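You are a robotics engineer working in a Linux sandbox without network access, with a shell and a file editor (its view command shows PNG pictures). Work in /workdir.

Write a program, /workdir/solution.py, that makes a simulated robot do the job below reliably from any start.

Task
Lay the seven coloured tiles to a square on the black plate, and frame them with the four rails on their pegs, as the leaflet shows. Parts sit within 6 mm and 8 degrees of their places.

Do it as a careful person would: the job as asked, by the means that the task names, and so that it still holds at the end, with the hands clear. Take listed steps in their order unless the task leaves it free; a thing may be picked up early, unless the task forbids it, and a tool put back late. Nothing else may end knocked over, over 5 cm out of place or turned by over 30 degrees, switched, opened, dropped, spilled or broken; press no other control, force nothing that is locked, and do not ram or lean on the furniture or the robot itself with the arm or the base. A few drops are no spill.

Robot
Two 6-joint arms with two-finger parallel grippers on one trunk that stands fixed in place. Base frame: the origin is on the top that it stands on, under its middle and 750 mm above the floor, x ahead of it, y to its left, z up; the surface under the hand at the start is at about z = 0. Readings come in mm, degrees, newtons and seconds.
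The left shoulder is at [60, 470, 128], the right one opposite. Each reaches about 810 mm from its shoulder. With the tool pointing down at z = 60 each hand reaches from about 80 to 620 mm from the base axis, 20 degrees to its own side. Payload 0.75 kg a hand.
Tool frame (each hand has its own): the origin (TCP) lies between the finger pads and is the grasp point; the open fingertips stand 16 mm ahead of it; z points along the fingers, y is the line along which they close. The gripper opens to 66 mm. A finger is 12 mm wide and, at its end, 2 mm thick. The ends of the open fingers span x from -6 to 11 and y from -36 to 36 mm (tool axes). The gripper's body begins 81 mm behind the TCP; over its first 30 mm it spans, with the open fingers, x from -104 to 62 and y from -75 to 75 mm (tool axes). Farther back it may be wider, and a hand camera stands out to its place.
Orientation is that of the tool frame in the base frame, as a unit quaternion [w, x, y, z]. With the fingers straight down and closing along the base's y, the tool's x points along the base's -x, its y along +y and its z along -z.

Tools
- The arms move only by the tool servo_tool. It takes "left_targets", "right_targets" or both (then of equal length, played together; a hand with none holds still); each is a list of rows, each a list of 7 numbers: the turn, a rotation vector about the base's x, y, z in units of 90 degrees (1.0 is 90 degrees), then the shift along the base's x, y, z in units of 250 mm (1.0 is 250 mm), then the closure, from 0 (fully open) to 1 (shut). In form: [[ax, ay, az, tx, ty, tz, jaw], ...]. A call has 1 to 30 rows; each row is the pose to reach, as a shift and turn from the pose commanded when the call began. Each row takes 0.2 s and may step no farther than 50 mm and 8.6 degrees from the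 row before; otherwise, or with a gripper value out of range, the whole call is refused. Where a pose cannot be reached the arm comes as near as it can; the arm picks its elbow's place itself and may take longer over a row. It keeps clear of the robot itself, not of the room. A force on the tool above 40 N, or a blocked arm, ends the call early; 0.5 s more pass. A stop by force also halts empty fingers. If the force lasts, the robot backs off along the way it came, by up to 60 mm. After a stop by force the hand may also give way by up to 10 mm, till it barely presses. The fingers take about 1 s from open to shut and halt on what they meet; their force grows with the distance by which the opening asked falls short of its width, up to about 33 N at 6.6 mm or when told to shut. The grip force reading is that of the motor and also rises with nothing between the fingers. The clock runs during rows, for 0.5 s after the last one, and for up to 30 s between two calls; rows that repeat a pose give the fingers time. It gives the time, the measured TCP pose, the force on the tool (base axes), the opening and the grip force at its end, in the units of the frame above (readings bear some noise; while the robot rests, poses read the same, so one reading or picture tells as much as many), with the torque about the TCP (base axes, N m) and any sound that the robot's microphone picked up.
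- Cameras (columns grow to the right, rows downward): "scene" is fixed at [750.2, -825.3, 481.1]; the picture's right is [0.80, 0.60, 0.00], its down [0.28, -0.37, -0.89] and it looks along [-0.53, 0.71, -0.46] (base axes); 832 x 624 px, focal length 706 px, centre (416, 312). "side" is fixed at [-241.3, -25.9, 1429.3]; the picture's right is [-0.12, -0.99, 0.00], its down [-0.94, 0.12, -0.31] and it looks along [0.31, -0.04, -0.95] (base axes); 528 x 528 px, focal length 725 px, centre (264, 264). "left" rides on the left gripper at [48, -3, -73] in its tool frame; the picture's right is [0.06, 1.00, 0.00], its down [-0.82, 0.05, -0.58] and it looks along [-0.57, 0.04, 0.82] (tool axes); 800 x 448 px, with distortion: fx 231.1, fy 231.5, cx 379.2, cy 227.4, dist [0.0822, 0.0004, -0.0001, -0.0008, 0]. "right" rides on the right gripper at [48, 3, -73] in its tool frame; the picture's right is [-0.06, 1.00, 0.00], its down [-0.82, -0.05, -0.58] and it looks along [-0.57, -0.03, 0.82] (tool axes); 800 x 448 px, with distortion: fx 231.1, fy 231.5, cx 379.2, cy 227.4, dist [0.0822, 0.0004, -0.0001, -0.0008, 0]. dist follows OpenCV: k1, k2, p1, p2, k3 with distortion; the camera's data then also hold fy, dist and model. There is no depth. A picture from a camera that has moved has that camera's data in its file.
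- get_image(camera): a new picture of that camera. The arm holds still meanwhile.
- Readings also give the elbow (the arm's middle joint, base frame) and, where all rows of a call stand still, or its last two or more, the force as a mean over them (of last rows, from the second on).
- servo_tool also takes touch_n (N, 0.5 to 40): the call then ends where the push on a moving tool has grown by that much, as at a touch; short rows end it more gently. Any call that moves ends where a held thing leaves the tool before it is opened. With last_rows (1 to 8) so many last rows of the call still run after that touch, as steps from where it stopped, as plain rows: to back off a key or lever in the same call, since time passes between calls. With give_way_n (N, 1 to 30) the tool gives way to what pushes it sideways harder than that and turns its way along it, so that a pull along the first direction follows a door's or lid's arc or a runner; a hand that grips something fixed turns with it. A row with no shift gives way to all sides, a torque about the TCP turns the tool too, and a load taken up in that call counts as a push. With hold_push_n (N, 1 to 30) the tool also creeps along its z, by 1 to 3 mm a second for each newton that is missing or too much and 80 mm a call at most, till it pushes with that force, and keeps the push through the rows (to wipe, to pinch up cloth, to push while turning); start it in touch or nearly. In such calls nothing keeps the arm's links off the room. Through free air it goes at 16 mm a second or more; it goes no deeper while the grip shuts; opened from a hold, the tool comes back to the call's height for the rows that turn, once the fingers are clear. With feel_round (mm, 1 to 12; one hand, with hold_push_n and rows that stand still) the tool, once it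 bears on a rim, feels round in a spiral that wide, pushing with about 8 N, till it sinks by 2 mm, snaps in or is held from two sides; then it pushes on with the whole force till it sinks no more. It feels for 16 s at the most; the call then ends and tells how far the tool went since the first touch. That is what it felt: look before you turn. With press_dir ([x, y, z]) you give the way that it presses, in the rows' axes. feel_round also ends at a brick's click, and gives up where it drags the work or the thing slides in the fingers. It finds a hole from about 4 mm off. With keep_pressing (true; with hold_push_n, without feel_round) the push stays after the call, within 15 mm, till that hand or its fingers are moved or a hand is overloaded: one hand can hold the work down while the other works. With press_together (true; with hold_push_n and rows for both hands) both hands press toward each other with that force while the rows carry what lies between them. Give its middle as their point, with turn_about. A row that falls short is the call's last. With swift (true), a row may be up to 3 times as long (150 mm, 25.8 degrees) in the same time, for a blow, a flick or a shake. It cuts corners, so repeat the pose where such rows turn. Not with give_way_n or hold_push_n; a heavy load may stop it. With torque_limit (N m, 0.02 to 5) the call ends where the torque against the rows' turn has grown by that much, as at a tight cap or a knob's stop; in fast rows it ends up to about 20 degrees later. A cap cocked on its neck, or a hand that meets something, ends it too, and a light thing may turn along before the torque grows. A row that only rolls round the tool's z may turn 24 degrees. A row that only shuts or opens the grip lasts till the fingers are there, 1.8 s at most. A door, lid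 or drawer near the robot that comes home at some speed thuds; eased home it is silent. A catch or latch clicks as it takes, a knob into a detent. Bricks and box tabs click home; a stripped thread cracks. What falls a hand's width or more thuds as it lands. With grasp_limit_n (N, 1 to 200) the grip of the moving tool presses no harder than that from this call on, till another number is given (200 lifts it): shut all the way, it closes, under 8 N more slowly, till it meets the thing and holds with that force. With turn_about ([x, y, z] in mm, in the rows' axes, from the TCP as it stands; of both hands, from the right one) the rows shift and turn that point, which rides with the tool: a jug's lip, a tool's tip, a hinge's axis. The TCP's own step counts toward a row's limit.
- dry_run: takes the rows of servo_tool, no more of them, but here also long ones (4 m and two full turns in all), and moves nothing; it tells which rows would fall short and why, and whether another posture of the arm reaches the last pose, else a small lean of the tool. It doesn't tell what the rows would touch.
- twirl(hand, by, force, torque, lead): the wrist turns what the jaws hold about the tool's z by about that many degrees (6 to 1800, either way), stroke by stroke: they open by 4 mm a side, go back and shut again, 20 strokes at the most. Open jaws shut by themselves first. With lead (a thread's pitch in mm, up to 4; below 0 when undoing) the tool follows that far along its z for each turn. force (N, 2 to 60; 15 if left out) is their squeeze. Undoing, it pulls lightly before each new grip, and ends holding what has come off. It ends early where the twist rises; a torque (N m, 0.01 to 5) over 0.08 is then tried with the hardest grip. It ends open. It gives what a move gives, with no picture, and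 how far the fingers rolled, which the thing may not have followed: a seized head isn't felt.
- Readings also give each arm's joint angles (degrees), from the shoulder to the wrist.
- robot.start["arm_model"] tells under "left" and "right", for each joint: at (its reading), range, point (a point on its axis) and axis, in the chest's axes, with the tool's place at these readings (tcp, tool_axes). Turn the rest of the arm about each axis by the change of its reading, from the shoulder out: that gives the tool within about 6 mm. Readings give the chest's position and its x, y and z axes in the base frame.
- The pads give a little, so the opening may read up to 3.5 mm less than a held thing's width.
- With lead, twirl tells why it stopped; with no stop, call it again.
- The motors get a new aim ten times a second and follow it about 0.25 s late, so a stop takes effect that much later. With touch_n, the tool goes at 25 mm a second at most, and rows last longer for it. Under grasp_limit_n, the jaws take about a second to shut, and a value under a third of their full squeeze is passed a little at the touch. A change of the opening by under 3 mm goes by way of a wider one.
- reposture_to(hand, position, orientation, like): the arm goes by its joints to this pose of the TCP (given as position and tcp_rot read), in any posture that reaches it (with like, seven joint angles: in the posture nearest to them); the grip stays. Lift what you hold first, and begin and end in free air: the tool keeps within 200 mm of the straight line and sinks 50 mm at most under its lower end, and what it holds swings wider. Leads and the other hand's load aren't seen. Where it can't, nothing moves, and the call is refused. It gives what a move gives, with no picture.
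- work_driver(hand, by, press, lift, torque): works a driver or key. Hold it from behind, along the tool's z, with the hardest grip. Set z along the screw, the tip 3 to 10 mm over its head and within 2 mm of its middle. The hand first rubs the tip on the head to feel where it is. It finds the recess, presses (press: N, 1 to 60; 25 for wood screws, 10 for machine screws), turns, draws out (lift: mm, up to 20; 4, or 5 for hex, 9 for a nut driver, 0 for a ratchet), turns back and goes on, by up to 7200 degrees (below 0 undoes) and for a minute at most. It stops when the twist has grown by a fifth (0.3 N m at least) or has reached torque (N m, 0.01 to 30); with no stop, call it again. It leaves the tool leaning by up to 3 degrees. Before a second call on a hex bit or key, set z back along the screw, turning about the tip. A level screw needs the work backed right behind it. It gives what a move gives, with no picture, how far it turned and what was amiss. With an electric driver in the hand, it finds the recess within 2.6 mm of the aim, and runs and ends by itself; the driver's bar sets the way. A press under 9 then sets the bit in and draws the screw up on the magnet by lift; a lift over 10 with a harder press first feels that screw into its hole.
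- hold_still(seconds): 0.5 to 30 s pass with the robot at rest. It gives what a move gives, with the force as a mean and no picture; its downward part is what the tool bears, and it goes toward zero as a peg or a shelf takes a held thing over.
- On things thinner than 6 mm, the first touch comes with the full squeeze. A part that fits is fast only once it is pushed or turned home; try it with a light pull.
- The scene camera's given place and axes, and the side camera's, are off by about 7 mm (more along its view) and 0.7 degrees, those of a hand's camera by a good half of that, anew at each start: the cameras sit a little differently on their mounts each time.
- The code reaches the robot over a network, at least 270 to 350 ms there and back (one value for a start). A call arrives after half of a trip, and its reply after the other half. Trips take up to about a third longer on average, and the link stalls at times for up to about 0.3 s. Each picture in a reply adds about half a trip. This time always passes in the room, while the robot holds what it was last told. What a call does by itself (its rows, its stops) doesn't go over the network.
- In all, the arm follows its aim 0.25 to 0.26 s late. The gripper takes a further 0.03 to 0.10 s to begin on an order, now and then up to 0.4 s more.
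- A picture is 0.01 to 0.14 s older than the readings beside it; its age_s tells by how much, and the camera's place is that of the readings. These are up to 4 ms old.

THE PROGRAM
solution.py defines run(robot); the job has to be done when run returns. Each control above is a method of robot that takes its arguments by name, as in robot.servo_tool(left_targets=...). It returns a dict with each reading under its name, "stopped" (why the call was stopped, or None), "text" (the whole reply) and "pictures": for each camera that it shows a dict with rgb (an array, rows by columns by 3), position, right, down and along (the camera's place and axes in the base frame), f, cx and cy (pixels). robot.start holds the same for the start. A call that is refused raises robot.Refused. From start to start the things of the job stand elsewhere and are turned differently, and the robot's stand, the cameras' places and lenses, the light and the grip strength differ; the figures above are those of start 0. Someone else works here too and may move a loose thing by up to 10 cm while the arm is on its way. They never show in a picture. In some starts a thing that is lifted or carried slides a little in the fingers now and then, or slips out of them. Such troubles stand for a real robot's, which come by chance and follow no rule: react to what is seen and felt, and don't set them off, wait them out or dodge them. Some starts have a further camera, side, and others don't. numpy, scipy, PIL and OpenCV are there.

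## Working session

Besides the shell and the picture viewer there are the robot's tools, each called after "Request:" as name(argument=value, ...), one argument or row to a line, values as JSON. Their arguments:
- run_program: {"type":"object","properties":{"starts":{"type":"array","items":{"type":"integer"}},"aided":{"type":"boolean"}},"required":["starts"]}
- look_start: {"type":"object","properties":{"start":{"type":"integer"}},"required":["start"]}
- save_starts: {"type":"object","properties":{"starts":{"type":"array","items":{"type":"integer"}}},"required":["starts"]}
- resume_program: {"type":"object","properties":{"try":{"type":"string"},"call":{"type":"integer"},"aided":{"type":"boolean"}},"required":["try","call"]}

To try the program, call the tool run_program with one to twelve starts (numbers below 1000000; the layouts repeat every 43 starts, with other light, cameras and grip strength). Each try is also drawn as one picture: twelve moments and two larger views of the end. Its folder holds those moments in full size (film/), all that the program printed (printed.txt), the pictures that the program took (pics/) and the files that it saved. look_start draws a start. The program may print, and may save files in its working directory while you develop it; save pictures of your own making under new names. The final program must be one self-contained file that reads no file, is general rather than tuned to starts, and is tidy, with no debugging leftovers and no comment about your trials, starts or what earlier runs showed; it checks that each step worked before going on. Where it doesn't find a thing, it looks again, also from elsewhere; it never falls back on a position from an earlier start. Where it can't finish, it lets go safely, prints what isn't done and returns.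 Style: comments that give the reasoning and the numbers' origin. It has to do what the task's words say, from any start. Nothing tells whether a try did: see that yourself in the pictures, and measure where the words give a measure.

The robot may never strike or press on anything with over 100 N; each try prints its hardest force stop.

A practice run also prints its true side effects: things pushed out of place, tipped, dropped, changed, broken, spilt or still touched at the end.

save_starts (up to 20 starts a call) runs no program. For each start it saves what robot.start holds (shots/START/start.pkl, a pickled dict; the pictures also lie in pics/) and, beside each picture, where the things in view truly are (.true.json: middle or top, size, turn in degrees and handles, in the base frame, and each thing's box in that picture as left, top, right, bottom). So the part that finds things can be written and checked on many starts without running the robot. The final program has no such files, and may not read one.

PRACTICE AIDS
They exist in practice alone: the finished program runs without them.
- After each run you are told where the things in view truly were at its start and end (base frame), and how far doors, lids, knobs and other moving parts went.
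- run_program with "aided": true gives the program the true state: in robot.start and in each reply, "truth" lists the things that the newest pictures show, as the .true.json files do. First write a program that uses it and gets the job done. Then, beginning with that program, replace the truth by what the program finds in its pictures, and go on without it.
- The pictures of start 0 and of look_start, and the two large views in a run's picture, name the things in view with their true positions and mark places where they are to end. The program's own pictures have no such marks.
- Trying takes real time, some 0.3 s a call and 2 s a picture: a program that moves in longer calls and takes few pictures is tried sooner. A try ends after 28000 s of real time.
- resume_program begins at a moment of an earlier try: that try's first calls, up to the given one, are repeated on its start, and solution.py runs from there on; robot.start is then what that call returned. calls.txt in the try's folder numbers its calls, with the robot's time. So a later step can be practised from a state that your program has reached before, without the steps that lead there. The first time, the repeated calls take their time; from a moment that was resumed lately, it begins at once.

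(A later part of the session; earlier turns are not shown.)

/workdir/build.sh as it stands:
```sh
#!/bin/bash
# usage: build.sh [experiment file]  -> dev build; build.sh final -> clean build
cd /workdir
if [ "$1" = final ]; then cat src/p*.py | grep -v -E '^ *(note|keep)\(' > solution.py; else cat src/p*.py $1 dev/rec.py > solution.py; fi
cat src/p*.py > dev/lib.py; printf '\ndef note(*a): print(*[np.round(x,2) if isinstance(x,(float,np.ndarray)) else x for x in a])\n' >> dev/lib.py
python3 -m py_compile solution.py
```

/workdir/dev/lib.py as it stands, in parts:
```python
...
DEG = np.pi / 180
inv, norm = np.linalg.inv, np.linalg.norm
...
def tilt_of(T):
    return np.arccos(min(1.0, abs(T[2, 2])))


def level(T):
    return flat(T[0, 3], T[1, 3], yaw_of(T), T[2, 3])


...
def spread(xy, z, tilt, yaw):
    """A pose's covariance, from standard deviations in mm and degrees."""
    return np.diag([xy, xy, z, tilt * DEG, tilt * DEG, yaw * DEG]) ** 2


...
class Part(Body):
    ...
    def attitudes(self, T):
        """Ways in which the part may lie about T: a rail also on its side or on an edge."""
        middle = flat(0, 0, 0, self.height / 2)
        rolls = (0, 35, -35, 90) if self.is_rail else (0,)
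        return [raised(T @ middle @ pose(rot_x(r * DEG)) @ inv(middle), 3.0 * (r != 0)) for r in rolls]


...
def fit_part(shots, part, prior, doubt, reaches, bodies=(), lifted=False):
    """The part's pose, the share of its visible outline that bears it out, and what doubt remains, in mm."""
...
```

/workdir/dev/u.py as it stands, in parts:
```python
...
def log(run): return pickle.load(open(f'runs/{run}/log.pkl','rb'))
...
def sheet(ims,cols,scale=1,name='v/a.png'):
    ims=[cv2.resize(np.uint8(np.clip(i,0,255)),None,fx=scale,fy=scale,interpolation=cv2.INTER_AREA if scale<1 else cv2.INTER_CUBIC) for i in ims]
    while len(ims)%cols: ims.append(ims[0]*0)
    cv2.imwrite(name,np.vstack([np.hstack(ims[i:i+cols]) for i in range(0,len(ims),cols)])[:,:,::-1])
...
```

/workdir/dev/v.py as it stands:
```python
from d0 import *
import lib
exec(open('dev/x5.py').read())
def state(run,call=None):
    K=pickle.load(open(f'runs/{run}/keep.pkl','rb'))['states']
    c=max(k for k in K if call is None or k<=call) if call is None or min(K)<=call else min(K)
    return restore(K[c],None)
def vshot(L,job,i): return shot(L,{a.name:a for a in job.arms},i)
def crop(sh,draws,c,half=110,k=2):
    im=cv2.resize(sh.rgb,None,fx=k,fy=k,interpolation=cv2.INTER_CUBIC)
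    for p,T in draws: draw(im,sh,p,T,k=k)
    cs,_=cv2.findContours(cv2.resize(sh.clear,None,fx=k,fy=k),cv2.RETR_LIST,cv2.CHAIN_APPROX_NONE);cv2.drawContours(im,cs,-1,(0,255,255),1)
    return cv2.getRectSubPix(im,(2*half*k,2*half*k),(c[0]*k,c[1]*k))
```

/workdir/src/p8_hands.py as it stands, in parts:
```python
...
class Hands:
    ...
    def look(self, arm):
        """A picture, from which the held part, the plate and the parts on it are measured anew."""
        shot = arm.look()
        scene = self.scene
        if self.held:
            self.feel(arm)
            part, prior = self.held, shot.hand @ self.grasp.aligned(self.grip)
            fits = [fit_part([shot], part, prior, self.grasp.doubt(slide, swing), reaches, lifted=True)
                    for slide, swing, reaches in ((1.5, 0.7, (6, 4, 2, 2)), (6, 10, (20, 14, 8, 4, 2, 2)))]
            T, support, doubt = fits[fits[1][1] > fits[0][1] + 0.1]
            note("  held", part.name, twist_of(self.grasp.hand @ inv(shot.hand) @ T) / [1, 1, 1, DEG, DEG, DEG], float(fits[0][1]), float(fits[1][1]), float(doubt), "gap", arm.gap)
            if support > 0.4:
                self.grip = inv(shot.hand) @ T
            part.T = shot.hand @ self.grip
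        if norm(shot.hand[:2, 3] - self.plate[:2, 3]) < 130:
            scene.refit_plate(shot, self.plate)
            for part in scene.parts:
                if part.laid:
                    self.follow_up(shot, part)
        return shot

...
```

```bash
cd /workdir && sed -i 's/fits\[fits\[1\]\[1\] > fits\[0\]\[1\] + 0.1\]/fits[int(fits[1][1] > fits[0][1] + 0.1)]/' src/p8_hands.py && ./build.sh dev/x5.py; grep -h -E "spot|held|measure rail" runs/017_start11/notes.txt | cut -c1-150 | head -20; which pyflakes pylint flake8; python3 -m pyflakes --version
```

```text
[54] spot pink 0.93 [103.31 139.24   2.23] 0.19
[54] spot blue 0.85 [308.18 337.73   4.15] 0.08
[54] spot yellow 0.8 [207.22 -93.47   3.95] 0.05
[54] spot orange 0.82 [395.97 346.62   3.85] 0.02
[54] spot red 0.88 [  76.54 -160.38    2.75] 0.08
[54] spot purple 0.93 [363.7  238.69   2.24] 0.05
[54] spot green 0.92 [262.5  239.27   2.5 ] 0.06
[54]   measure rail [ 315.12 -157.65   10.25] 90.54 tilt 0.05 0.9 0.34
[54] spot rail 0.93 [ 315.11 -157.66   16.25] 0.05
[54]   measure rail [ 350.13 -178.02   17.82] 90.94 tilt 5.38 0.93 0.65
[54] spot rail 0.86 [ 349.97 -177.48   23.79] 5.38
[54]   measure rail [ 413.7  -157.2     9.98] 90.05 tilt 0.02 0.82 0.35
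[54] spot rail 0.8 [ 413.7  -157.2    15.98] 0.02
[54]   measure rail [ 502.34 -207.7     8.77] 25.89 tilt 50.08 0.75 0.72
[54] spot rail 0.63 [ 504.89 -211.53   12.62] 50.08
[57]   measure rail [ 415.01 -157.39   10.79] 90.3 tilt 0.03 1.0 0.16
[59]   measure rail [ 415.11 -157.34   10.76] 90.3 tilt 0.05 0.98 0.14
which: no pyflakes in (/usr/local/sbin:/usr/local/bin:/usr/sbin:/usr/bin:/sbin:/bin)
which: no pylint in (/usr/local/sbin:/usr/local/bin:/usr/sbin:/usr/bin:/sbin:/bin)
which: no flake8 in (/usr/local/sbin:/usr/local/bin:/usr/sbin:/usr/bin:/sbin:/bin)
python3.13: No module named pyflakes
```

Request:
run_program(
  starts=[11,17,36],
)

```text
start 11: the program ran to its end; ended at 1063 s after 681 calls; force stops 0; side effects: none; picture: runs/018_start11/film.png
truly, at the start (base frame, mm): frame rail middle [315.0, -160.0, 16.0], turned -90.0 degrees; frame rail middle [352.0, -180.0, 16.0], turned 92.0 degrees; frame rail middle [415.0, -160.0, 16.0], turned -90.0 degrees; frame rail middle [506.0, -212.0, 14.0], turned -151.0 degrees; large triangle tile middle [114.0, 155.0, 3.0], turned -63.0 degrees; large triangle tile middle [298.0, 349.0, 3.0], turned 5.0 degrees; small triangle tile middle [200.0, -94.0, 3.0], turned -46.0 degrees; small triangle tile middle [407.0, 340.0, 3.0], turned 4.0 degrees; parallelogram tile middle [78.0, -162.0, 3.0], turned 68.0 degrees; medium triangle tile middle [365.0, 232.0, 3.0], turned -97.0 degrees; square tile middle [266.0, 238.0, 3.0], turned -71.0 degrees; frame plate middle [330.0, 75.0, 11.0], turned -90.0 degrees; rail board middle [390.0, -160.0, 5.0], turned -90.0 degrees; tangram leaflet middle [606.0, 61.0, 133.0], turned -90.0 degrees; colour reader middle [300.0, -375.0, 14.0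], turned -90.0 degrees; read button middle [266.0, -417.0, 34.0], slid to -0.0 (shut 0.0, open 3.0)
truly, at the end (base frame, mm): frame rail middle [315.0, -160.0, 16.0], turned -90.0 degrees; frame rail middle [340.0, 1.0, 20.0], turned 0.0 degrees; frame rail middle [404.0, 84.0, 20.0], turned -90.0 degrees; frame rail middle [506.0, -212.0, 14.0], turned -151.0 degrees; large triangle tile middle [391.0, 73.0, 17.0], turned -141.0 degrees; large triangle tile middle [329.0, 14.0, 17.0], turned 129.0 degrees; small triangle tile middle [173.0, 14.0, 3.0], turned -111.0 degrees; small triangle tile middle [407.0, 340.0, 3.0], turned 4.0 degrees; parallelogram tile middle [78.0, -162.0, 3.0], turned 68.0 degrees; medium triangle tile middle [365.0, 232.0, 3.0], turned -97.0 degrees; square tile middle [266.0, 238.0, 3.0], turned -71.0 degrees; frame plate middle [330.0, 75.0, 11.0], turned -90.0 degrees; tangram tray middle [275.0, 525.0, 5.0], turned -90.0 degrees; wooden cube middle [415.0, 475.0, 15.0], turned -78.0 degrees; rail board middle [390.0, -160.0, 5.0], turned -90.0 degrees; wooden cube middle [425.0, 545.0, 15.0], turned -110.0 degrees
truly, parts that move: read button slides from 0 (shut) to 3 (open) mm: -0 at the start, -0 to -0 on the way, -0 at the end; colour reader switch turns from -12 (shut) to 12 (open) degrees: -12 at the start, -12 to -12 on the way, -12 at the end; timer start button slides from 0 (shut) to 3 (open) mm: -0 at the start, -0 to -0 on the way, -0 at the end; timer reset button slides from 0 (shut) to 3 (open) mm: -0 at the start, -0 to -0 on the way, -0 at the end; turntable switch turns from -12 (shut) to 12 (open) degrees: -12 at the start, -12 to -12 on the way, -12 at the end
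no hand can bring the yellow part to its place
no hand can bring the yellow part to its place
no hand can bring the yellow part to its place
no hand can bring the yellow part to its place
no hand can bring the yellow part to its place
no hand can bring the yellow part to its place
no hand can bring the yellow part to its place
no hand can bring the yellow part to its place

start 17: the program ran to its end; ended at 418 s after 249 calls; force stops 0; side effects: none; picture: runs/018_start17/film.png
truly, at the start (base frame, mm): frame rail middle [292.0, -230.0, 16.0], turned -112.0 degrees; frame rail middle [79.0, -106.0, 6.0], turned 34.0 degrees; frame rail middle [386.0, -295.0, 16.0], turned 99.0 degrees; frame rail middle [465.0, -260.0, 16.0], turned -90.0 degrees; large triangle tile middle [128.0, 32.0, 3.0], turned -153.0 degrees; large triangle tile middle [435.0, 275.0, 3.0], turned -105.0 degrees; small triangle tile middle [204.0, -251.0, 3.0], turned 133.0 degrees; small triangle tile middle [224.0, 214.0, 3.0], turned 155.0 degrees; parallelogram tile middle [225.0, -342.0, 3.0], turned 102.0 degrees; medium triangle tile middle [382.0, 148.0, 3.0], turned -78.0 degrees; square tile middle [236.0, 123.0, 3.0], turned -126.0 degrees; wooden cube middle [425.0, 445.0, 15.0], turned -110.0 degrees; wooden cube middle [395.0, 515.0, 15.0], turned -55.0 degrees; wooden cube middle [470.0, 535.0, 15.0], turned -102.0 degrees; wooden cube middle [415.0, 375.0, 15.0], turned -78.0 degrees; wooden cube middle [500.0, 465.0, 15.0], turned -85.0 degrees
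truly, at the end (base frame, mm): frame rail middle [339.0, -98.0, 20.0], turned -180.0 degrees; frame rail middle [79.0, -106.0, 6.0], turned 34.0 degrees; frame rail middle [386.0, -295.0, 16.0], turned 99.0 degrees; frame rail middle [404.0, -16.0, 20.0], turned -90.0 degrees; large triangle tile middle [391.0, -27.0, 17.0], turned -141.0 degrees; large triangle tile middle [193.0, -5.0, 3.0], turned -142.0 degrees; small triangle tile middle [204.0, -251.0, 3.0], turned 133.0 degrees; small triangle tile middle [224.0, 214.0, 3.0], turned 155.0 degrees; parallelogram tile middle [225.0, -342.0, 3.0], turned 102.0 degrees; medium triangle tile middle [382.0, 148.0, 3.0], turned -78.0 degrees; square tile middle [236.0, 123.0, 3.0], turned -126.0 degrees; frame plate middle [330.0, -25.0, 11.0], turned -90.0 degrees; read button middle [266.0, -517.0, 34.0], slid to -0.0 (shut 0.0, open 3.0); colour reader middle [300.0, -475.0, 14.0], turned -90.0 degrees; colour reader switch middle [335.0, -517.0, 33.0], turned to -12.0 degrees (shut -12.0, open 12.0); turntable switch middle [449.0, -520.0, 27.0], turned to -12.0 degrees (shut -12.0, open 12.0)
truly, parts that move: posting box lid turns from 0 (shut) to 105 (open) degrees: -0 at the start, -0 to -0 on the way, -0 at the end; read button slides from 0 (shut) to 3 (open) mm: -0 at the start, -0 to -0 on the way, -0 at the end; colour reader switch turns from -12 (shut) to 12 (open) degrees: -12 at the start, -12 to -12 on the way, -12 at the end; turntable switch turns from -12 (shut) to 12 (open) degrees: -12 at the start, -12 to -12 on the way, -12 at the end; turntable plate turns from 0 (shut) to 360 (open) degrees: -0 at the start, -0 to -0 on the way, -0 at the end
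no hand can bring the blue part to its place
the left hand was stopped on its way down: stopped in row 5 (left hand): the held thing left the tool; the commanded pose is now the measured one
CRASH in recover
    self.look(arm)
    ~~~~~~~~~^^^^^
  File "solution.py", line 1192, in look
    self.feel(arm)
    ~~~~~~~~~^^^^^
  File "solution.py", line 1231, in feel
    raise Trouble(f"the {part.name} part slipped out of the fingers")
<run_path>.Trouble: the blue part slipped out of the fingers

start 36: the program ran to its end; ended at 983 s after 624 calls; force stops 0; side effects: none; picture: runs/018_start36/film.png
truly, at the start (base frame, mm): frame rail middle [266.0, -207.0, 14.0], turned 13.0 degrees; frame rail middle [361.0, -125.0, 16.0], turned 89.0 degrees; frame rail middle [415.0, -160.0, 16.0], turned -90.0 degrees; frame rail middle [465.0, -160.0, 16.0], turned -90.0 degrees; large triangle tile middle [118.0, 287.0, 3.0], turned 32.0 degrees; large triangle tile middle [447.0, 363.0, 3.0], turned -65.0 degrees; small triangle tile middle [173.0, -157.0, 3.0], turned 155.0 degrees; small triangle tile middle [236.0, 274.0, 3.0], turned -6.0 degrees; parallelogram tile middle [199.0, -88.0, 3.0], turned -95.0 degrees; medium triangle tile middle [379.0, 229.0, 3.0], turned -99.0 degrees; square tile middle [126.0, 125.0, 3.0], turned -174.0 degrees; frame plate middle [330.0, 75.0, 11.0], turned -90.0 degrees; rail board middle [390.0, -160.0, 5.0], turned -90.0 degrees; colour reader middle [300.0, -375.0, 14.0], turned -90.0 degrees; colour reader switch middle [335.0, -417.0, 33.0], turned to -12.0 degrees (shut -12.0, open 12.0); read button middle [266.0, -417.0, 34.0], slid to -0.0 (shut 0.0, open 3.0)
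truly, at the end (base frame, mm): frame rail middle [266.0, -207.0, 14.0], turned 13.0 degrees; frame rail middle [339.0, 1.0, 20.0], turned 0.0 degrees; frame rail middle [404.0, 84.0, 20.0], turned -90.0 degrees; frame rail middle [465.0, -160.0, 16.0], turned -90.0 degrees; large triangle tile middle [391.0, 71.0, 17.0], turned -141.0 degrees; large triangle tile middle [329.0, 14.0, 17.0], turned 129.0 degrees; small triangle tile middle [184.0, -3.0, 3.0], turned 98.0 degrees; small triangle tile middle [236.0, 274.0, 3.0], turned -6.0 degrees; parallelogram tile middle [199.0, -88.0, 3.0], turned -95.0 degrees; medium triangle tile middle [379.0, 229.0, 3.0], turned -99.0 degrees; square tile middle [126.0, 125.0, 3.0], turned -174.0 degrees; frame plate middle [330.0, 75.0, 11.0], turned -90.0 degrees; tangram tray middle [275.0, 525.0, 5.0], turned -90.0 degrees; wooden cube middle [415.0, 475.0, 15.0], turned -78.0 degrees; rail board middle [390.0, -160.0, 5.0], turned -90.0 degrees; wooden cube middle [425.0, 545.0, 15.0], turned -110.0 degrees
truly, parts that move: colour reader switch turns from -12 (shut) to 12 (open) degrees: -12 at the start, -12 to -12 on the way, -12 at the end; read button slides from 0 (shut) to 3 (open) mm: -0 at the start, -0 to -0 on the way, -0 at the end; timer start button slides from 0 (shut) to 3 (open) mm: -0 at the start, -0 to -0 on the way, -0 at the end; turntable switch turns from -12 (shut) to 12 (open) degrees: -12 at the start, -12 to -12 on the way, -12 at the end
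the rail part is no longer where it was
no hand can bring the yellow part to its place
no hand can bring the yellow part to its place
no hand can bring the yellow part to its place
no hand can bring the yellow part to its place
no hand can bring the yellow part to its place
no hand can bring the yellow part to its place
no hand can bring the yellow part to its place
```

```bash
cd /workdir; sed -n '/KEPT/,$p' runs/018_start11/notes.txt | cut -c1-170 | head -150
```

```text
[54] KEPT
[54] fetch rail right 4.47 4.12
[55] move left [270. 440. 210.] -45.0 1 miss [ 0.25 -2.86  1.26] None
[56] move right [ 413.55 -177.72   73.62] -89.82 1 miss [ 1.5  -2.05 -2.63] None
[57]   measure rail [ 414.86 -157.62   10.7 ] 90.26 tilt 0.03 1.0 0.16
[59]   measure rail [ 414.82 -157.63   10.77] 90.22 tilt 0.07 1.0 0.14
[60]   rehearse [-0.36  1.25  0.08]
[61]   rehearse [ 0.33 -0.98  1.24]
[62]   land [ 0.22  0.11 -0.52] force [0.1 0.5 2.6]
[63]   closed 16.7 18.0
[65]   held rail [-1.02  0.01  0.83  0.01  0.11 -0.19] 0.73 0.74 0.36 gap 16.7
[66] move right [400.38  66.47  70.75] -89.66 1 miss [-2.67  1.3  -1.94] None
[67]   held rail [-0.92  0.03  1.04  0.04  0.11 -0.24] 0.72 0.72 0.5 gap 16.7
[67]   plate [0.08 0.25 0.46 0.1  0.11 0.14] 42
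[69]   held rail [-0.74 -0.    1.4   0.02  0.09 -0.24] 0.72 0.72 0.49 gap 16.7
[69]   plate [0.43 0.5  0.61 0.08 0.08 0.17] 29
[70]   rehearse [ 0.19 -0.39  0.92]
[71]   entry [-0.23 -0.28  0.06] [-0.4  0.2  2.4]
[72]   seat [0.41 0.64 7.29] [-0.8 -1.7 14.8]
[74]   held rail [-1.02  0.06  1.43  0.03  0.26 -0.03] 0.72 0.72 0.49 gap 16.7
[74]   plate [0.57 0.44 0.61 0.09 0.08 0.17] 21
[75]   rehearse [-0.26 -0.87 -0.15]
[76]   entry [-0.72 -0.51 -1.44] [0.2 1.  2.1]
[77]   seat [-0.05 -0.05  0.7 ] [-0.6 -0.5  4.2]
[81]   plate [0.08 0.23 0.44 0.07 0.1  0.22] 70
[81]   laid rail [-0.05  0.16  0.22 -0.13] 1.0 0.16
[81] KEPT
[81] fetch rail right 0.0 0.0
[83] move right [ 350.   -177.5    78.46] 90.75 1 miss [1.08 0.61 3.11] None
[84]   measure rail [ 351.44 -177.94   10.1 ] 91.95 tilt 0.01 1.0 0.16
[86]   measure rail [ 351.74 -177.92   10.33] 91.95 tilt 0.04 1.0 0.12
[87]   rehearse [-0.44 -0.23 -0.41]
[88]   land [-0.44 -0.74  1.44] force [1.1 0.6 3.1]
[89]   closed 16.7 18.0
[91]   held rail [ 1.01 -0.02 -0.61  0.03 -0.04 -0.25] 0.94 0.94 0.15 gap 16.7
[92] move right [335.55   3.05  70.44] 0.61 1 miss [ 0.9  -0.85 -2.78] None
[93]   held rail [ 1.67 -0.08 -1.01  0.03  0.08 -0.23] 0.89 0.89 0.18 gap 16.7
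[93]   plate [ 0.56 -0.04  0.19  0.03  0.02 -0.03] 41
[93]   laid rail [-0.05  0.16  0.22 -0.13] 0.0 2.26
[95]   held rail [ 1.78 -0.06 -0.89  0.    0.34 -0.28] 0.83 0.83 0.18 gap 16.7
[95]   plate [ 0.41  0.06  0.29 -0.02 -0.01  0.12] 31
[95]   laid rail [-0.05  0.16  0.22 -0.13] 0.0 2.26
[96]   rehearse [-0.89 -0.74 -1.01]
[97]   rehearse [-0.42 -0.08  0.21]
[98]   entry [0.26 1.24 0.91] [2.2 3.1 6.4]
[99]   seat [0.68 1.22 6.4 ] [ -5.3 -10.4   9.1]
[101]   held rail [ 2.63 -0.05 -0.42 -0.02 -4.08  0.1 ] 0.47 0.82 0.6 gap 16.7
[101]   plate [ 0.45  0.22  0.09 -0.03 -0.02  0.08] 33
[101]   laid rail [-0.05  0.16  0.22 -0.13] 0.0 2.26
[102]   rehearse [ 0.85 -0.27 -1.26]
[103]   rehearse [-0.95 -0.1   0.82]
[104]   entry [ 0.88 -0.32 -1.08] [1.2 0.4 2.6]
[105]   seat [1.4  0.28 0.21] [ 2.6  4.5 10. ]
[109]   plate [0.49 0.19 0.15 0.03 0.05 0.12] 86
[109]   laid rail [-0.08  0.4   0.28 -0.15] 1.0 0.16
[109]   laid rail [0.5  0.31 0.02 0.13] 1.0 0.76
[109] KEPT
[110] fetch pink left 0.0 0.0
[111] move right [ 270. -440.  210.] 45.0 1 miss [ 0.75 -0.55  2.63] None
[112] move left [101.48 129.41  55.67] -11.77 2 miss [0.62 0.44 1.03] None
[113]   measure pink [104.3  140.34  -1.02] 78.33 tilt 0.02 1.0 0.18
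[115]   measure pink [104.7  140.38  -0.83] 78.42 tilt 0.03 0.98 0.15
[116]   rehearse [-0.4   0.38 -0.47]
[117]   land [-1.02 -0.32  0.01] force [-0.1 -0.7  2.7]
[118]   closed 61.8 62.46
[120]   held pink [ 0.52 -1.36 -0.11  0.19 -0.03  0.14] 0.98 0.98 0.17 gap 61.8
[120]   staging [-0.25  0.    1.2 ] room 2.56
[121] move left [352.63  88.37  60.45] -89.87 1 miss [-1.99  0.47 -2.85] None
[122]   held pink [ 0.43 -1.4  -0.09  0.38 -0.06  0.19] 0.89 0.89 0.18 gap 61.8
[122]   plate [ 0.45 -0.38  0.28 -0.02  0.01  0.01] 63
[122]   laid rail [-0.08  0.4   0.28 -0.15] 0.54 0.54
[122]   laid rail [ 0.16 -0.05  0.07  0.06] 1.0 0.28
[122]   staging [-0.75  0.    1.2 ] room 2.59
[124]   held pink [ 0.46 -1.42  0.04  0.41 -0.1   0.25] 0.87 0.87 0.19 gap 61.8
[124]   plate [ 0.55 -0.29  0.38  0.02 -0.02  0.01] 23
[124]   laid rail [ 0.18 -0.15  0.17  0.03] 0.75 0.43
[124]   laid rail [ 0.38 -0.01  0.02  0.02] 0.97 0.22
[124]   staging [-0.5  0.   1.2] room 2.52
[125]   rehearse [-0.38 -0.3  -0.1 ]
[126]   land [-0.06  0.02  1.1 ] force [ 1.1 -1.5  2.6]
[128]   released at [-7.04 10.84 -0.39 -0.44]
[130]   plate [ 0.35 -0.33  0.23 -0.02 -0.    0.01] 71
[130]   laid pink [-6.78 11.17 -0.21 -0.44] 1.0 0.17
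[130]   laid rail [ 0.04 -0.45  0.04 -0.06] 0.73 0.4
[130]   laid rail [ 0.45 -0.1  -0.05 -0.01] 1.0 0.19
[130] KEPT
[130] nudge pink 0 left 0.19 from [-6.78 11.17 -0.21 -0.44]
[131] move left [337.36 112.31  60.01] -134.84 1 miss [-0.67 -0.39  1.27] None
[133]   rehearse [ 0.13 -0.07  0.16]
[134]   land [-1.3  -0.33 -0.02] force [ 0.8 -0.8  3.3]
[135]   pushed 28.62 28.6 gave -0.28 force [-1.3  0.1  5.5]
[139]   plate [ 0.41 -0.61  0.08  0.    0.03 -0.01] 97
[139]   laid pink [1.21 3.91 0.01 0.32] 0.78 0.52
[139]   laid rail [ 0.04 -0.45  0.04 -0.06] 0.47 1.06
[139]   laid rail [ 0.36 -0.12  0.29 -0.04] 1.0 0.21
[139] KEPT
[139] fetch blue left 0.0 0.0
[141] move left [316.45 331.29  57.44] 55.63 1 miss [-2.54 -3.36  0.31] None
[142]   measure blue [307.66 337.54  -0.31] -124.07 tilt 0.0 1.0 0.19
[144]   measure blue [307.93 337.91  -0.2 ] -124.02 tilt 0.01 1.0 0.15
[145]   rehearse [-0.19 -0.31  0.56]
[146]   land [ 0.52 -0.66  0.02] force [-0.2  0.6  8.6]
[147]   closed 61.8 62.46
[149]   held blue [-0.55 -0.58 -0.05 -0.04 -0.11 -0.05] 0.94 0.94 0.17 gap 61.8
[149]   staging [-5.   7.   1.2] room 2.4
[151] move left [323.31  50.17  60.33] -179.82 1 miss [-1.    0.16 -1.3 ] None
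[152]   held blue [-0.49 -0.46  0.17 -0.09 -0.13 -0.02] 0.92 0.92 0.17 gap 61.8
[152]   plate [ 0.1  -0.41 -0.17  0.02  0.04 -0.05] 50
[152]   laid pink [1.09 4.02 0.04 0.07] 1.0 0.24
[152]   laid rail [-0.04  0.06  0.16  0.02] 0.93 0.4
[152]   laid rail [ 0.36 -0.12  0.29 -0.04] 0.0 2.26
[152]   staging [-5.25  7.75  1.2 ] room 2.19
[154]   held blue [-0.48 -0.49  0.24 -0.12 -0.19  0.02] 0.94 0.94 0.17 gap 61.8
[154]   plate [ 0.02 -0.08 -0.04  0.    0.01  0.04] 42
[154]   laid pink [1.09 4.02 0.04 0.07] 0.6 1.53
[154]   laid rail [ 0.19 -0.02  0.23 -0.11] 0.7 0.32
[154]   laid rail [ 0.36 -0.12  0.29 -0.04] 0.0 2.26
[154]   staging [-5.25  7.75  1.2 ] room 2.18
[155]   rehearse [0.77 0.72 0.6 ]
[156]   rehearse [-0.68  0.11  0.3 ]
[157]   land [-0.52 -0.41 -0.3 ] force [ 0.3 -1.5  2.4]
[159]   released at [-5.61  7.28  0.04 -0.1 ]
[161]   plate [ 0.14 -0.42 -0.1   0.04  0.05 -0.05] 64
[161]   laid pink [1.04 4.01 0.04 0.04] 1.0 0.24
[161]   laid blue [-5.61  7.36 -0.08 -0.03] 1.0 0.17
[161]   laid rail [ 0.19 -0.02  0.23 -0.11] 0.59 0.23
[161]   laid rail [ 0.36 -0.12  0.29 -0.04] 0.0 2.26
[161] KEPT
[161] nudge blue 1 left 0.2 from [-5.61  7.36 -0.08 -0.03]
[162] move left [295.1   64.98  59.72] -134.9 1 miss [-1.39 -1.16  0.45] None
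[164]   rehearse [-0.43 -0.2   0.86]
[165]   land [ 0.53  1.42 -0.46] force [ 0.6 -0.9  2.9]
[166]   pushed 31.32 30.5 gave 0.25 force [ 0.4 -0.6  7.4]
[170]   plate [ 0.45 -0.15 -0.13  0.01  0.05 -0.01] 83
[170]   laid pink [-0.31  3.37 -0.    1.19] 1.0 0.22
[170]   laid blue [ 2.16 -1.2   0.03  0.03] 0.92 0.2
[170]   laid rail [ 0.26 -0.58  0.33  0.04] 1.0 0.26
[170]   laid rail [ 0.31 -0.27  0.05  0.43] 0.93 0.67
[170] nudge pink 0 left 0.0 from [-0.31  3.37 -0.    1.19]
[171] move left [342.64 103.35  59.66] -134.86 1 miss [ 0.17 -0.72  1.78] None
[173]   rehearse [-0.57 -0.15  0.4 ]
[174]   land [ 0.3   1.49 -0.46] force [ 1.7 -1.6  3.1]
[175]   pushed 18.57 17.8 gave -2.02 force [-3.9  4.4  9.1]
[179]   plate [ 0.6  -0.85  0.06 -0.04  0.05 -0.05] 105
[179]   laid pink [1.1  1.15 0.06 0.22] 0.83 0.41
[179]   laid blue [ 1.54 -1.48 -0.03 -0.18] 0.8 0.41
[179]   laid rail [ 0.   -1.21  0.12 -0.08] 0.63 1.02
[179]   laid rail [ 0.32 -0.28  0.36 -0.09] 1.0 0.21
[179] KEPT
[180] hand over yellow right at [177.5   5.    0. ] 30.0 13.89
```

View /workdir/runs/018_start11/film.png

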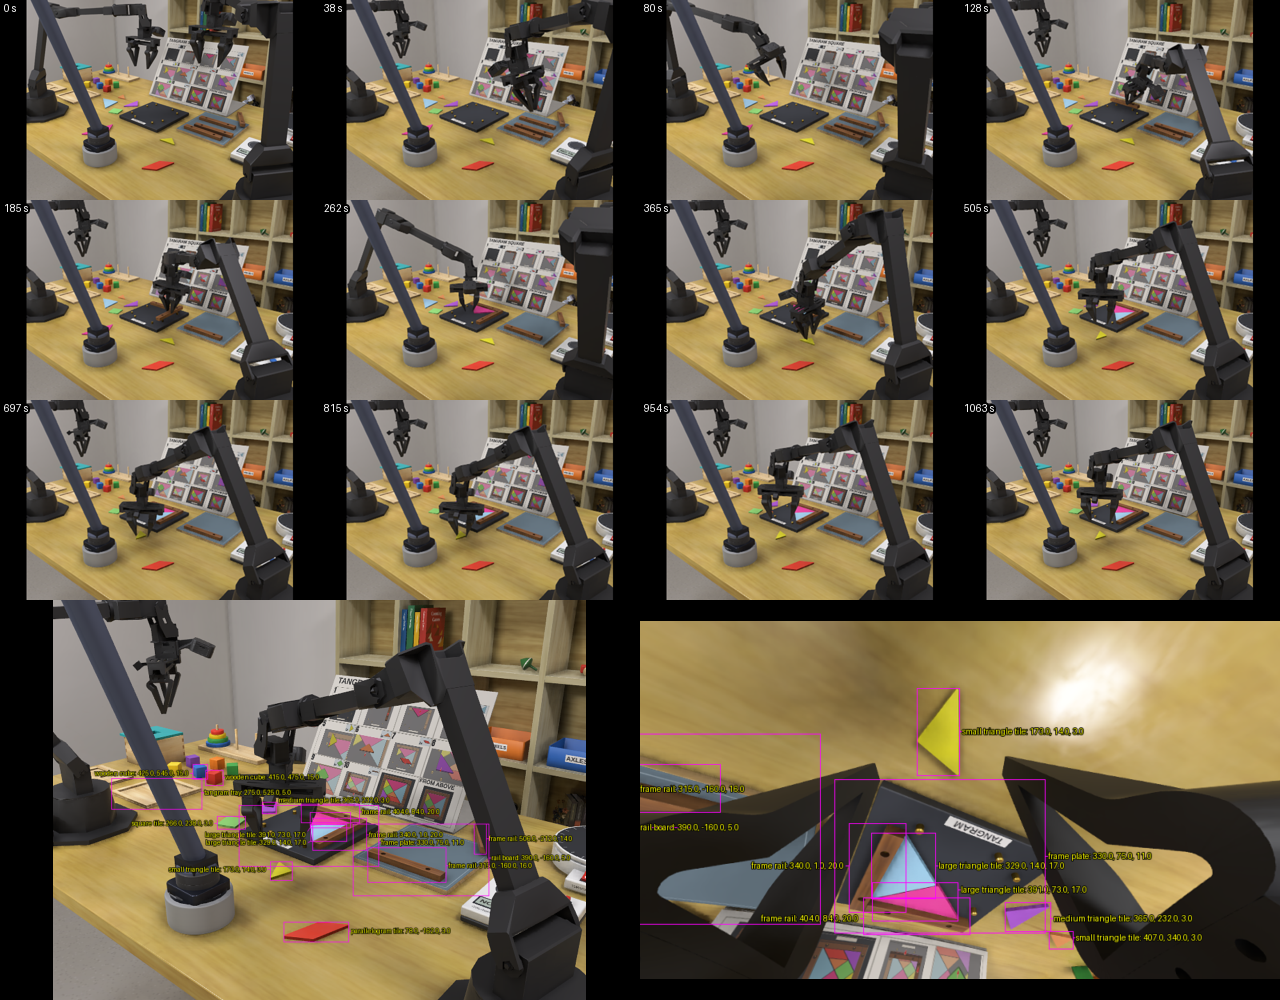

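```bash
cd /workdir && sed -n '/hand over yellow/,$p' runs/018_start11/notes.txt | grep -E "hand over|TROUBLE|fetch|measure" | cut -c1-170 | head -20; python3 - <<'E'
import sys; sys.path.insert(0,'dev')
from u import *
L=log('018_start11')
for i,e in enumerate(L[:260]):
    if e[0]=='dry_run': print(i,list(e[1]),len(list(e[1].values())[0]),e[2]['text'][:400].replace('\n',' | '))
E
sed -n '/fetch blue\|hand over blue/,$p' runs/018_start17/notes.txt | grep -E "hand over|TROUBLE|fetch|measure" | cut -c1-170 | head
```

```text
[180] hand over yellow right at [177.5   5.    0. ] 30.0 13.89
[183]   measure yellow [207.68 -93.82  -0.38] 95.32 tilt 0.01 0.93 0.3
[185]   measure yellow [208.09 -93.37  -0.64] 95.22 tilt 0.02 0.76 0.32
[202] hand over yellow right at [177.5   5.    0. ] 30.0 13.89
[204]   measure yellow [175.75   4.11  -0.58] 30.01 tilt 0.02 1.0 0.3
[206]   measure yellow [176.01   4.33  -0.7 ] 30.11 tilt 0.02 1.0 0.26
[222] hand over yellow right at [177.5   5.    0. ] 30.0 13.89
[224]   measure yellow [177.81   5.63  -0.23] 29.79 tilt 0.01 1.0 0.29
[226]   measure yellow [178.17   5.54  -0.7 ] 29.79 tilt 0.03 1.0 0.25
[237] TROUBLE no hand can bring the yellow part to its place
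[244] hand over yellow right at [177.5   5.    0. ] 30.0 13.89
[246]   measure yellow [176.8    4.46  -0.5 ] 29.72 tilt 0.01 1.0 0.29
[248]   measure yellow [177.08   4.38  -0.82] 29.59 tilt 0.03 1.0 0.26
[265] hand over yellow right at [177.5   5.    0. ] 30.0 13.89
[267]   measure yellow [176.55   4.82  -0.66] 29.83 tilt 0.02 1.0 0.3
[269]   measure yellow [176.73   5.11  -0.78] 29.76 tilt 0.03 0.98 0.27
[286] hand over yellow right at [177.5   5.    0. ] 30.0 13.89
[288]   measure yellow [175.71   3.08  -0.61] 30.02 tilt 0.02 1.0 0.3
[290]   measure yellow [176.04   3.21  -0.79] 30.01 tilt 0.03 1.0 0.26
[301] TROUBLE no hand can bring the yellow part to its place
110 ['left_targets'] 7 every row is in reach
180 ['right_targets'] 6 every row is in reach
198 ['left_targets'] 9 left hand would fall short: row 4, 5, 6, 7, 8, 9 (row 4: the arm would meet the other arm; short by 34.0 mm and 8.0 degrees; no clear posture reaches the last pose from here; it does with the tool turned by [15.0, -26.0, 1.0] degrees about the base axes)
199 ['left_targets'] 11 left hand would fall short: row 5, 6, 7, 8, 9, 10, 11 (row 5: the arm would meet the other arm; short by 25.0 mm and 9.0 degrees; no clear posture reaches the last pose from here; it does with the tool turned by [15.0, -26.0, 1.0] degrees about the base axes)
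200 ['left_targets'] 9 left hand would fall short: row 4, 5, 6, 7, 8, 9 (row 4: the arm would meet the other arm; short by 34.0 mm and 8.0 degrees; no clear posture reaches the last pose from here; it does with the tool turned by [15.0, -26.0, 1.0] degrees about the base axes)
201 ['right_targets'] 6 every row is in reach
202 ['right_targets'] 6 every row is in reach
218 ['left_targets'] 9 left hand would fall short: row 4, 5, 6, 7, 8, 9 (row 4: the arm would meet the other arm; short by 33.0 mm and 8.0 degrees; no clear posture reaches the last pose from here; it does with the tool turned by [15.0, -26.0, 1.0] degrees about the base axes)
219 ['left_targets'] 11 left hand would fall short: row 5, 6, 7, 8, 9, 10, 11 (row 5: the arm would meet the other arm; short by 34.0 mm and 12.0 degrees; no clear posture reaches the last pose from here; it does with the tool turned by [15.0, -26.0, 1.0] degrees about the base axes)
220 ['left_targets'] 9 left hand would fall short: row 4, 5, 6, 7, 8, 9 (row 4: the arm would meet the other arm; short by 33.0 mm and 8.0 degrees; no clear posture reaches the last pose from here; it does with the tool turned by [15.0, -26.0, 1.0] degrees about the base axes)
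221 ['right_targets'] 6 every row is in reach
222 ['right_targets'] 6 every row is in reach
240 ['left_targets'] 9 left hand would fall short: row 4, 5, 6, 7, 8, 9 (row 4: the arm would meet the other arm; short by 35.0 mm and 8.0 degrees; no clear posture reaches the last pose from here; it does with the tool turned by [15.0, -26.0, 1.0] degrees about the base axes)
241 ['left_targets'] 11 left hand would fall short: row 5, 6, 7, 8, 9, 10, 11 (row 5: the arm would meet the other arm; short by 16.0 mm and 6.0 degrees; no clear posture reaches the last pose from here; it does with the tool turned by [15.0, -26.0, 1.0] degrees about the base axes)
242 ['left_targets'] 9 left hand would fall short: row 4, 5, 6, 7, 8, 9 (row 4: the arm would meet the other arm; short by 35.0 mm and 8.0 degrees; no clear posture reaches the last pose from here; it does with the tool turned by [15.0, -26.0, 1.0] degrees about the base axes)
243 ['right_targets'] 6 every row is in reach
244 ['right_targets'] 6 every row is in reach
[154] hand over blue left at [177.5   5.    0. ] 90.0 13.43
[156]   measure blue [410.83 269.62   0.79] 126.47 tilt 0.02 1.0 0.18
[158]   measure blue [410.73 270.22   1.04] 126.53 tilt 0.02 1.0 0.15
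[173] hand over blue left at [177.5   5.    0. ] 90.0 13.43
[175]   measure blue [176.94   5.72  -0.91] 89.68 tilt 0.05 1.0 0.18
[177]   measure blue [177.3   5.9  -0.8] 89.71 tilt 0.05 1.0 0.15
[194] hand over blue left at [177.5   5.    0. ] 90.0 13.43
[196]   measure blue [177.43   5.52  -1.01] 90.14 tilt 0.04 1.0 0.19
[198]   measure blue [177.66   5.86  -0.79] 90.2 tilt 0.05 1.0 0.15
[209] TROUBLE no hand can bring the blue part to its place
```

```bash
cd /workdir && sed -n '/KEPT/,/hand over yellow/p' runs/018_start36/notes.txt | grep -v -E "move|laid rail|staging" | cut -c1-130; echo; sed -n '/KEPT/,/hand over blue/p' runs/018_start17/notes.txt | grep -E "entry|seat|held|pushed|laid pink|released|fetch" | cut -c1-130
```

```text
[54] KEPT
[54] fetch rail right 4.52 4.12
[57]   measure rail [ 416.87 -157.94    9.53] 90.45 tilt 0.02 1.0 0.16
[59]   measure rail [ 417.01 -158.01    9.77] 90.47 tilt 0.03 0.98 0.15
[60]   rehearse [0.52 0.12 0.71]
[61]   land [ 0.46 -0.45 -0.79] force [1.3 0.5 2.9]
[62]   closed 16.7 18.0
[64]   held rail [ 0.68  0.08  1.17 -0.04 -0.21  0.05] 0.85 0.85 0.21 gap 16.7
[66]   held rail [ 0.4   0.09  1.78 -0.03  0.13  0.02] 0.78 0.78 0.25 gap 16.7
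[66]   plate [ 0.04 -0.19  0.15  0.08  0.09  0.12] 34
[68]   held rail [ 0.69  0.11  1.3  -0.02  0.03 -0.04] 0.78 0.78 0.27 gap 16.7
[68]   plate [0.28 0.12 0.41 0.08 0.07 0.2 ] 18
[69]   rehearse [-1.18 -0.29 -0.14]
[70]   rehearse [ 0.85  0.03 -0.85]
[71]   entry [-0.23  0.11 -0.05] [1.3 1.4 2.2]
[72]   seat [ 0.16 -0.5   0.54] [1.8 2.1 3.7]
[76]   plate [-0.15 -0.27  0.21  0.08  0.14  0.19] 106
[76] KEPT
[76] fetch rail right 0.0 0.0
[79]   measure rail [ 358.51 -118.2     7.35] 90.96 tilt 56.36 0.96 1.88
[81]   measure rail [ 361.63 -119.27   11.38] 89.32 tilt 41.06 0.77 4.07
[81] TROUBLE the rail part is no longer where it was
[84]   measure rail [ 362.98 -123.47    9.91] 89.44 tilt 0.02 1.0 0.21
[84] spot rail 0.9 [ 362.98 -123.47   15.91] 0.02
[84] fetch rail right 0.0 0.0
[86]   measure rail [ 362.82 -123.25    9.82] 89.44 tilt 0.02 0.94 0.2
[88]   measure rail [ 362.7  -123.38    9.86] 89.47 tilt 0.01 1.0 0.16
[89]   rehearse [ 0.18 -0.41  0.36]
[90]   land [-0.24  0.64 -0.4 ] force [1.5 0.7 3.3]
[91]   closed 16.7 18.0
[93]   held rail [ 0.24 -0.05  1.15  0.01 -0.18  0.11] 0.96 0.96 0.18 gap 16.7
[95]   held rail [ 0.5  -0.04  1.31 -0.01 -0.13  0.02] 0.85 0.85 0.18 gap 16.7
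[95]   plate [ 0.1   0.23 -0.01  0.03  0.06 -0.02] 50
[97]   held rail [ 0.78 -0.1   1.15 -0.01  0.34 -0.03] 0.83 0.83 0.24 gap 16.7
[97]   plate [-0.05  0.43  0.11  0.02  0.02  0.09] 34
[98]   rehearse [ 0.95  0.94 -0.23]
[99]   rehearse [ 0.34 -0.24  1.28]
[100]   entry [0.05 0.47 0.77] [1.5 2.1 5.2]
[101]   seat [0.31 0.7  6.28] [ 2.3  2.2 14.4]
[103]   held rail [ 1.51 -0.07  1.49  0.   -3.9   0.06] 0.6 0.8 0.23 gap 16.7
[103]   plate [ 0.19  0.43  0.25  0.   -0.    0.09] 37
[104]   rehearse [ 0.39  0.27 -0.68]
[105]   entry [-1.53  1.31  0.81] [ 4.4  6.9 10.1]
[106]   seat [-1.29  1.87  9.22] [ 0.9  0.3 18.2]
[108]   held rail [ 1.69 -0.06  1.82  0.01 -4.72  0.01] 0.8 0.81 0.23 gap 16.7
[108]   plate [0.07 0.28 0.15 0.01 0.01 0.09] 35
[109]   rehearse [ 0.42 -0.52 -0.3 ]
[110]   entry [ 0.71 -0.1  -0.1 ] [-0.7 -1.3  2. ]
[111]   seat [ 0.94 -0.1   0.5 ] [1.6 3.5 4.7]
[115]   plate [-0.01  0.19  0.13  0.05  0.09  0.11] 88
[115] KEPT
[116] fetch pink left 0.98 0.0
[119]   measure pink [134.59 281.99  -0.39] 173.59 tilt 0.02 0.83 0.2
[121]   measure pink [134.85 281.92  -0.3 ] 173.68 tilt 0.0 0.79 0.17
[122]   rehearse [ 0.66 -0.36 -0.04]
[123]   land [ 0.35 -0.58  0.18] force [-0.6  1.1 14.6]
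[124]   closed 61.8 62.46
[126]   held pink [ 0.38 -0.35 -0.33 -0.26  0.   -0.06] 0.92 0.92 0.17 gap 61.8
[129]   held pink [ 0.26 -0.47 -0.25 -0.29 -0.02 -0.08] 1.0 1.0 0.17 gap 61.8
[129]   plate [ 0.31  0.09  0.15  0.    0.01 -0.03] 48
[131]   held pink [ 0.32 -0.43 -0.18 -0.34 -0.05 -0.04] 1.0 1.0 0.17 gap 61.8
[131]   plate [-0.08  0.08  0.55  0.02  0.    0.04] 52
[132]   rehearse [-0.56  0.31  0.38]
[133]   land [ 0.71  0.08 -0.93] force [0.9 0.1 2.7]
[135]   released at [-6.79 10.58 -0.56 -0.03]
[137]   plate [-0.2   0.06  0.33  0.01  0.03 -0.05] 62
[137]   laid pink [-7.11  9.76  0.03 -0.03] 1.0 0.18
[137] KEPT
[137] nudge pink 0 left 0.2 from [-7.11  9.76  0.03 -0.03]
[140]   rehearse [-0.54  0.48 -0.33]
[141]   land [ 0.4  -0.03  0.84] force [-0.3 -0.6  3.1]
[142]   pushed 25.89 25.9 gave -0.38 force [-0.8  0.7  1.8]
[146]   plate [ 0.33 -0.13  0.39  0.04  0.01  0.01] 98
[146]   laid pink [0.48 3.02 0.07 0.5 ] 0.97 0.19
[146] KEPT
[146] fetch blue left 1.56 0.0
[148]   measure blue [440.05 346.83  -0.27] 166.12 tilt 0.02 1.0 0.19
[150]   measure blue [440.17 347.2   -0.03] 166.14 tilt 0.04 1.0 0.16
[151]   rehearse [ 0.04  0.98 -0.48]
[152]   land [-0.81 -0.38  0.69] force [ 0.1 -1.   3. ]
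[153]   closed 61.8 62.46
[155]   held blue [-1.22 -0.53 -0.3  -0.01 -0.28  0.1 ] 1.0 1.0 0.18 gap 61.8
[158]   held blue [-4.33 -0.61 -3.48  0.17 -0.3   1.1 ] 0.96 0.98 0.18 gap 61.8
[158]   plate [ 0.18  0.07  0.2   0.07  0.04 -0.01] 52
[158]   laid pink [0.48 3.   0.03 0.47] 1.0 0.24
[160]   held blue [-4.34 -0.61 -3.44  0.03 -0.17  1.07] 0.98 0.98 0.17 gap 61.8
[160]   plate [ 0.32  0.03  0.14  0.08  0.06 -0.03] 50
[160]   laid pink [0.48 3.   0.03 0.47] 0.58 0.42
[161]   rehearse [ 0.5   0.13 -0.8 ]
[162]   land [0.07 0.66 0.68] force [0.  0.2 2.9]
[164]   released at [-5.1   6.05 -0.09  0.05]
[166]   plate [ 0.21 -0.21  0.47  0.05  0.05 -0.01] 68
[166]   laid pink [0.31 4.15 0.05 0.35] 1.0 0.24
[166]   laid blue [-4.83  6.18 -0.11  0.1 ] 1.0 0.19
[166] KEPT
[166] nudge blue 1 left 0.2 from [-4.83  6.18 -0.11  0.1 ]
[169]   rehearse [0.65 0.41 0.14]
[170]   land [ 0.53 -0.61  0.14] force [ 0.2 -0.5  2.2]
[171]   pushed 26.21 25.9 gave -0.8 force [-0.5  0.9  2.7]
[175]   plate [ 0.31 -0.03  0.07  0.08  0.08  0.01] 86
[175]   laid pink [ 0.43  4.22 -0.06  0.27] 1.0 0.23
[175]   laid blue [ 1.91 -1.01  0.08 -0.12] 0.66 0.21
[175] nudge pink 0 left 0.0 from [ 0.43  4.22 -0.06  0.27]
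[178]   rehearse [-0.25 -0.59  0.36]
[179]   land [0.87 0.49 0.32] force [ 1.  -1.1  2.2]
[180]   pushed 17.23 17.0 gave -1.12 force [-1.2  2.   4.3]
[184]   plate [ 0.43 -0.56  0.25  0.06  0.08 -0.05] 100
[184]   laid pink [ 1.62 -0.35  0.16  0.2 ] 0.86 0.41
[184]   laid blue [ 0.98 -1.44 -0.05 -0.27] 0.9 0.41
[184] KEPT
[185] hand over yellow right at [177.5   5.    0. ] -120.0 13.91

[54] fetch rail right 2.35 1.0
[64]   held rail [-0.43 -0.04  0.1  -0.01 -0.07 -0.46] 1.0 1.0 0.46 gap 16.9
[66]   held rail [-0.08 -0.02  0.65 -0.   -0.25 -0.46] 0.92 0.92 0.46 gap 16.9
[68]   held rail [-0.05 -0.03  0.72 -0.01 -0.37 -0.5 ] 1.0 1.0 0.45 gap 16.9
[70]   entry [ 0.16 -0.5   0.07] [1.5 1.4 2.6]
[71]   seat [-0.06 -0.22  0.19] [1.4 0.  7.3]
[75] fetch rail right 0.0 0.0
[85]   held rail [ 0.   -0.04  0.88  0.04 -0.34  0.22] 0.9 0.9 0.14 gap 16.9
[87]   held rail [-0.67 -0.01  1.11  0.04 -0.77  0.14] 0.85 0.85 0.19 gap 16.9
[89]   held rail [-0.78 -0.01  1.19  0.02 -0.6   0.09] 0.83 0.85 0.16 gap 16.9
[91]   entry [0.83 1.38 2.38] [0.7 0.9 7.2]
[92]   seat [ 1.81  3.3  10.3 ] [-0.7 -0.9 20. ]
[94]   held rail [ 1.29 -0.06  0.76  0.02 -1.43 -0.3 ] 0.83 0.81 0.43 gap 16.9
[96]   entry [-0.3  -1.01 -0.18] [1.5 0.5 3.8]
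[97]   seat [ 0.78 -0.46  0.01] [1.9 1.6 4.9]
[113]   held pink [ 0.34 -0.11 -1.06  0.4   0.2   0.61] 1.0 1.0 0.13 gap 61.9
[116]   held pink [ 0.38  0.01 -1.16 -0.04  0.08  0.78] 1.0 1.0 0.13 gap 61.6
[123] fetch pink left 0.86 0.0
[132]   held pink [ 0.34 -0.38 -0.2  -0.34 -0.05  0.37] 0.94 0.94 0.17 gap 61.9
[135]   held pink [ 0.29 -0.47 -0.07 -0.26 -0.04  0.21] 0.98 0.98 0.16 gap 61.9
[137]   held pink [ 0.35 -0.48  0.03 -0.11 -0.09  0.26] 1.0 1.0 0.16 gap 61.9
[142]   released at [-7.39 10.41 -0.65  0.04]
[144]   laid pink [-8.01 10.68  0.42 -0.14] 1.0 0.17
[149]   pushed 29.09 28.8 gave 1.63 force [ 0.6 -0.8  6.9]
[153]   laid pink [0.93 1.37 0.27 0.05] 0.95 0.19
```

```bash
cd /workdir && cat dev/d0.py && cat > dev/v2.py <<'E'
from v import *
run='018_start36';L=log(run);job=state(run,76);sc=job.scene
rail=min(sc.rails,key=lambda r:norm(r.T[:2,3]-(361,-125)));print(rail.T[:3,3],tilt_of(rail.T)/DEG)
ims=[]
for i in (79,81):
    sh=vshot(L,job,i)
    for g in [rail.T]+rail.attitudes(level(rail.T)):
        T,s,d=fit_part([sh],rail,g,spread(5,5,6,6),(14,8,4,2,2),sc.parts);print(i,T[:3,3],tilt_of(T)/DEG,s,d)
        if len(ims)%2==0 and g is rail.T or tilt_of(T)>0.7 and len(ims)%2==1: ims.append(crop(sh,[(rail,T)],(380,160),150,2))
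sheet(ims,2)
E
python3 dev/v2.py
```

```text
from u import *
class FakeRobot:
    def __init__(s,L): s.start=L[0][2]
def load(run):
    L=log(run);K=pickle.load(open(f'runs/{run}/keep.pkl','rb'))
    arms={}
    for d in K['arms']:
        a=Arm(FakeRobot(L),d['name']);a.__dict__.update({k:v for k,v in d.items() if k in('mount','errors','trim','bias')});arms[a.name]=a
        if run<'014': a.errors=a.errors+np.eye(15)[8]*2
    return L,K,arms
def shot(L,arms,i):
    e=L[i];a=arms[e[1]['camera']];p=pic(e)
    for j in range(i,-1,-1):
        if a.name+'_finger_gap' in L[j][2]: a.gap=L[j][2][a.name+'_finger_gap'];break
    u,_,v=np.linalg.svd(np.array([p['right'],p['down'],p['along']]).T)
    q=inverse(a.shoulder,pose(u@v,p['position'])@inv(tool_camera(a.side)))
    return Shot(a,p,q)
RUNS=['012_start%d'%s for s in (9,16,36,45,29,14,23,6,24,13,42,18)]+['011_start10']
def set_tint(L,K,arms):
    S={i:shot(L,arms,i) for i,t in K['tags'].items() if t=='survey'}
    for a in arms.values():
        t=np.median([s.table/s.table[1] for s in S.values() if s.arm is a],axis=0);a.tint=t/(TABLE_COLOUR/TABLE_COLOUR[1])
    return S
def draw(im,sh,part,T,col=(255,255,255),k=1):
    for f in (at_height(part.outline,part.height),at_height(part.outline,0))[:1+part.is_rail]:
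        uv=sh.project(apply(T,f));cv2.polylines(im,[np.int32(((uv+.5)*k-.5)*16)],True,col,1,cv2.LINE_AA,4)
    if part.is_rail:
        for h in HOLES:
            uv=sh.project(apply(T,at_height([h+HOLE_RADIUS*rot_z(a)[:2,0] for a in np.arange(16)*np.pi/8],12)));cv2.polylines(im,[np.int32(((uv+.5)*k-.5)*16)],True,col,1,cv2.LINE_AA,4)
def truth_all(L):
    th={}
    for e in L:
        t=e[2].get('truth') or []
        for x in (t['things'] if isinstance(t,dict) else t):
            if 'size' in x: th[(x['name'],tuple(x['centre']))]=x
    return list(th.values())
[ 362.58 -123.44    9.65] 0.06740690548062186
79 [ 362.4  -121.66   12.97] 6.140132951454274 0.7142857142857143 0.9674560847743047
79 [ 362.76 -116.65   11.32] 1.8952352413754203 0.6142857142857143 2.4869246755976575
79 [ 358.51 -118.2     7.35] 56.35819285242755 0.9583333333333334 1.8814449358664311
79 [ 367.05 -117.82    2.97] 31.54124115721551 0.5857142857142857 0.6321309186601332
79 [ 358.62 -123.4    19.71] 86.57616202705891 0.6511627906976745 7.186929377810333
81 [ 362.2  -123.15    9.24] 0.709247705445169 0.7346938775510204 0.551246438491585
81 [ 362.19 -123.14    9.23] 0.7053056665595052 0.7346938775510204 0.5519467697893792
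81 [ 355.46 -122.99   11.05] 35.54156862688746 0.32653061224489793 0.4568412481233353
81 [ 364.39 -123.23   14.72] 42.649095716234996 0.8888888888888888 3.470263133930984
81 [ 359.64 -123.87   19.45] 88.96410366344377 0.4634146341463415 1.9514610629239566
```

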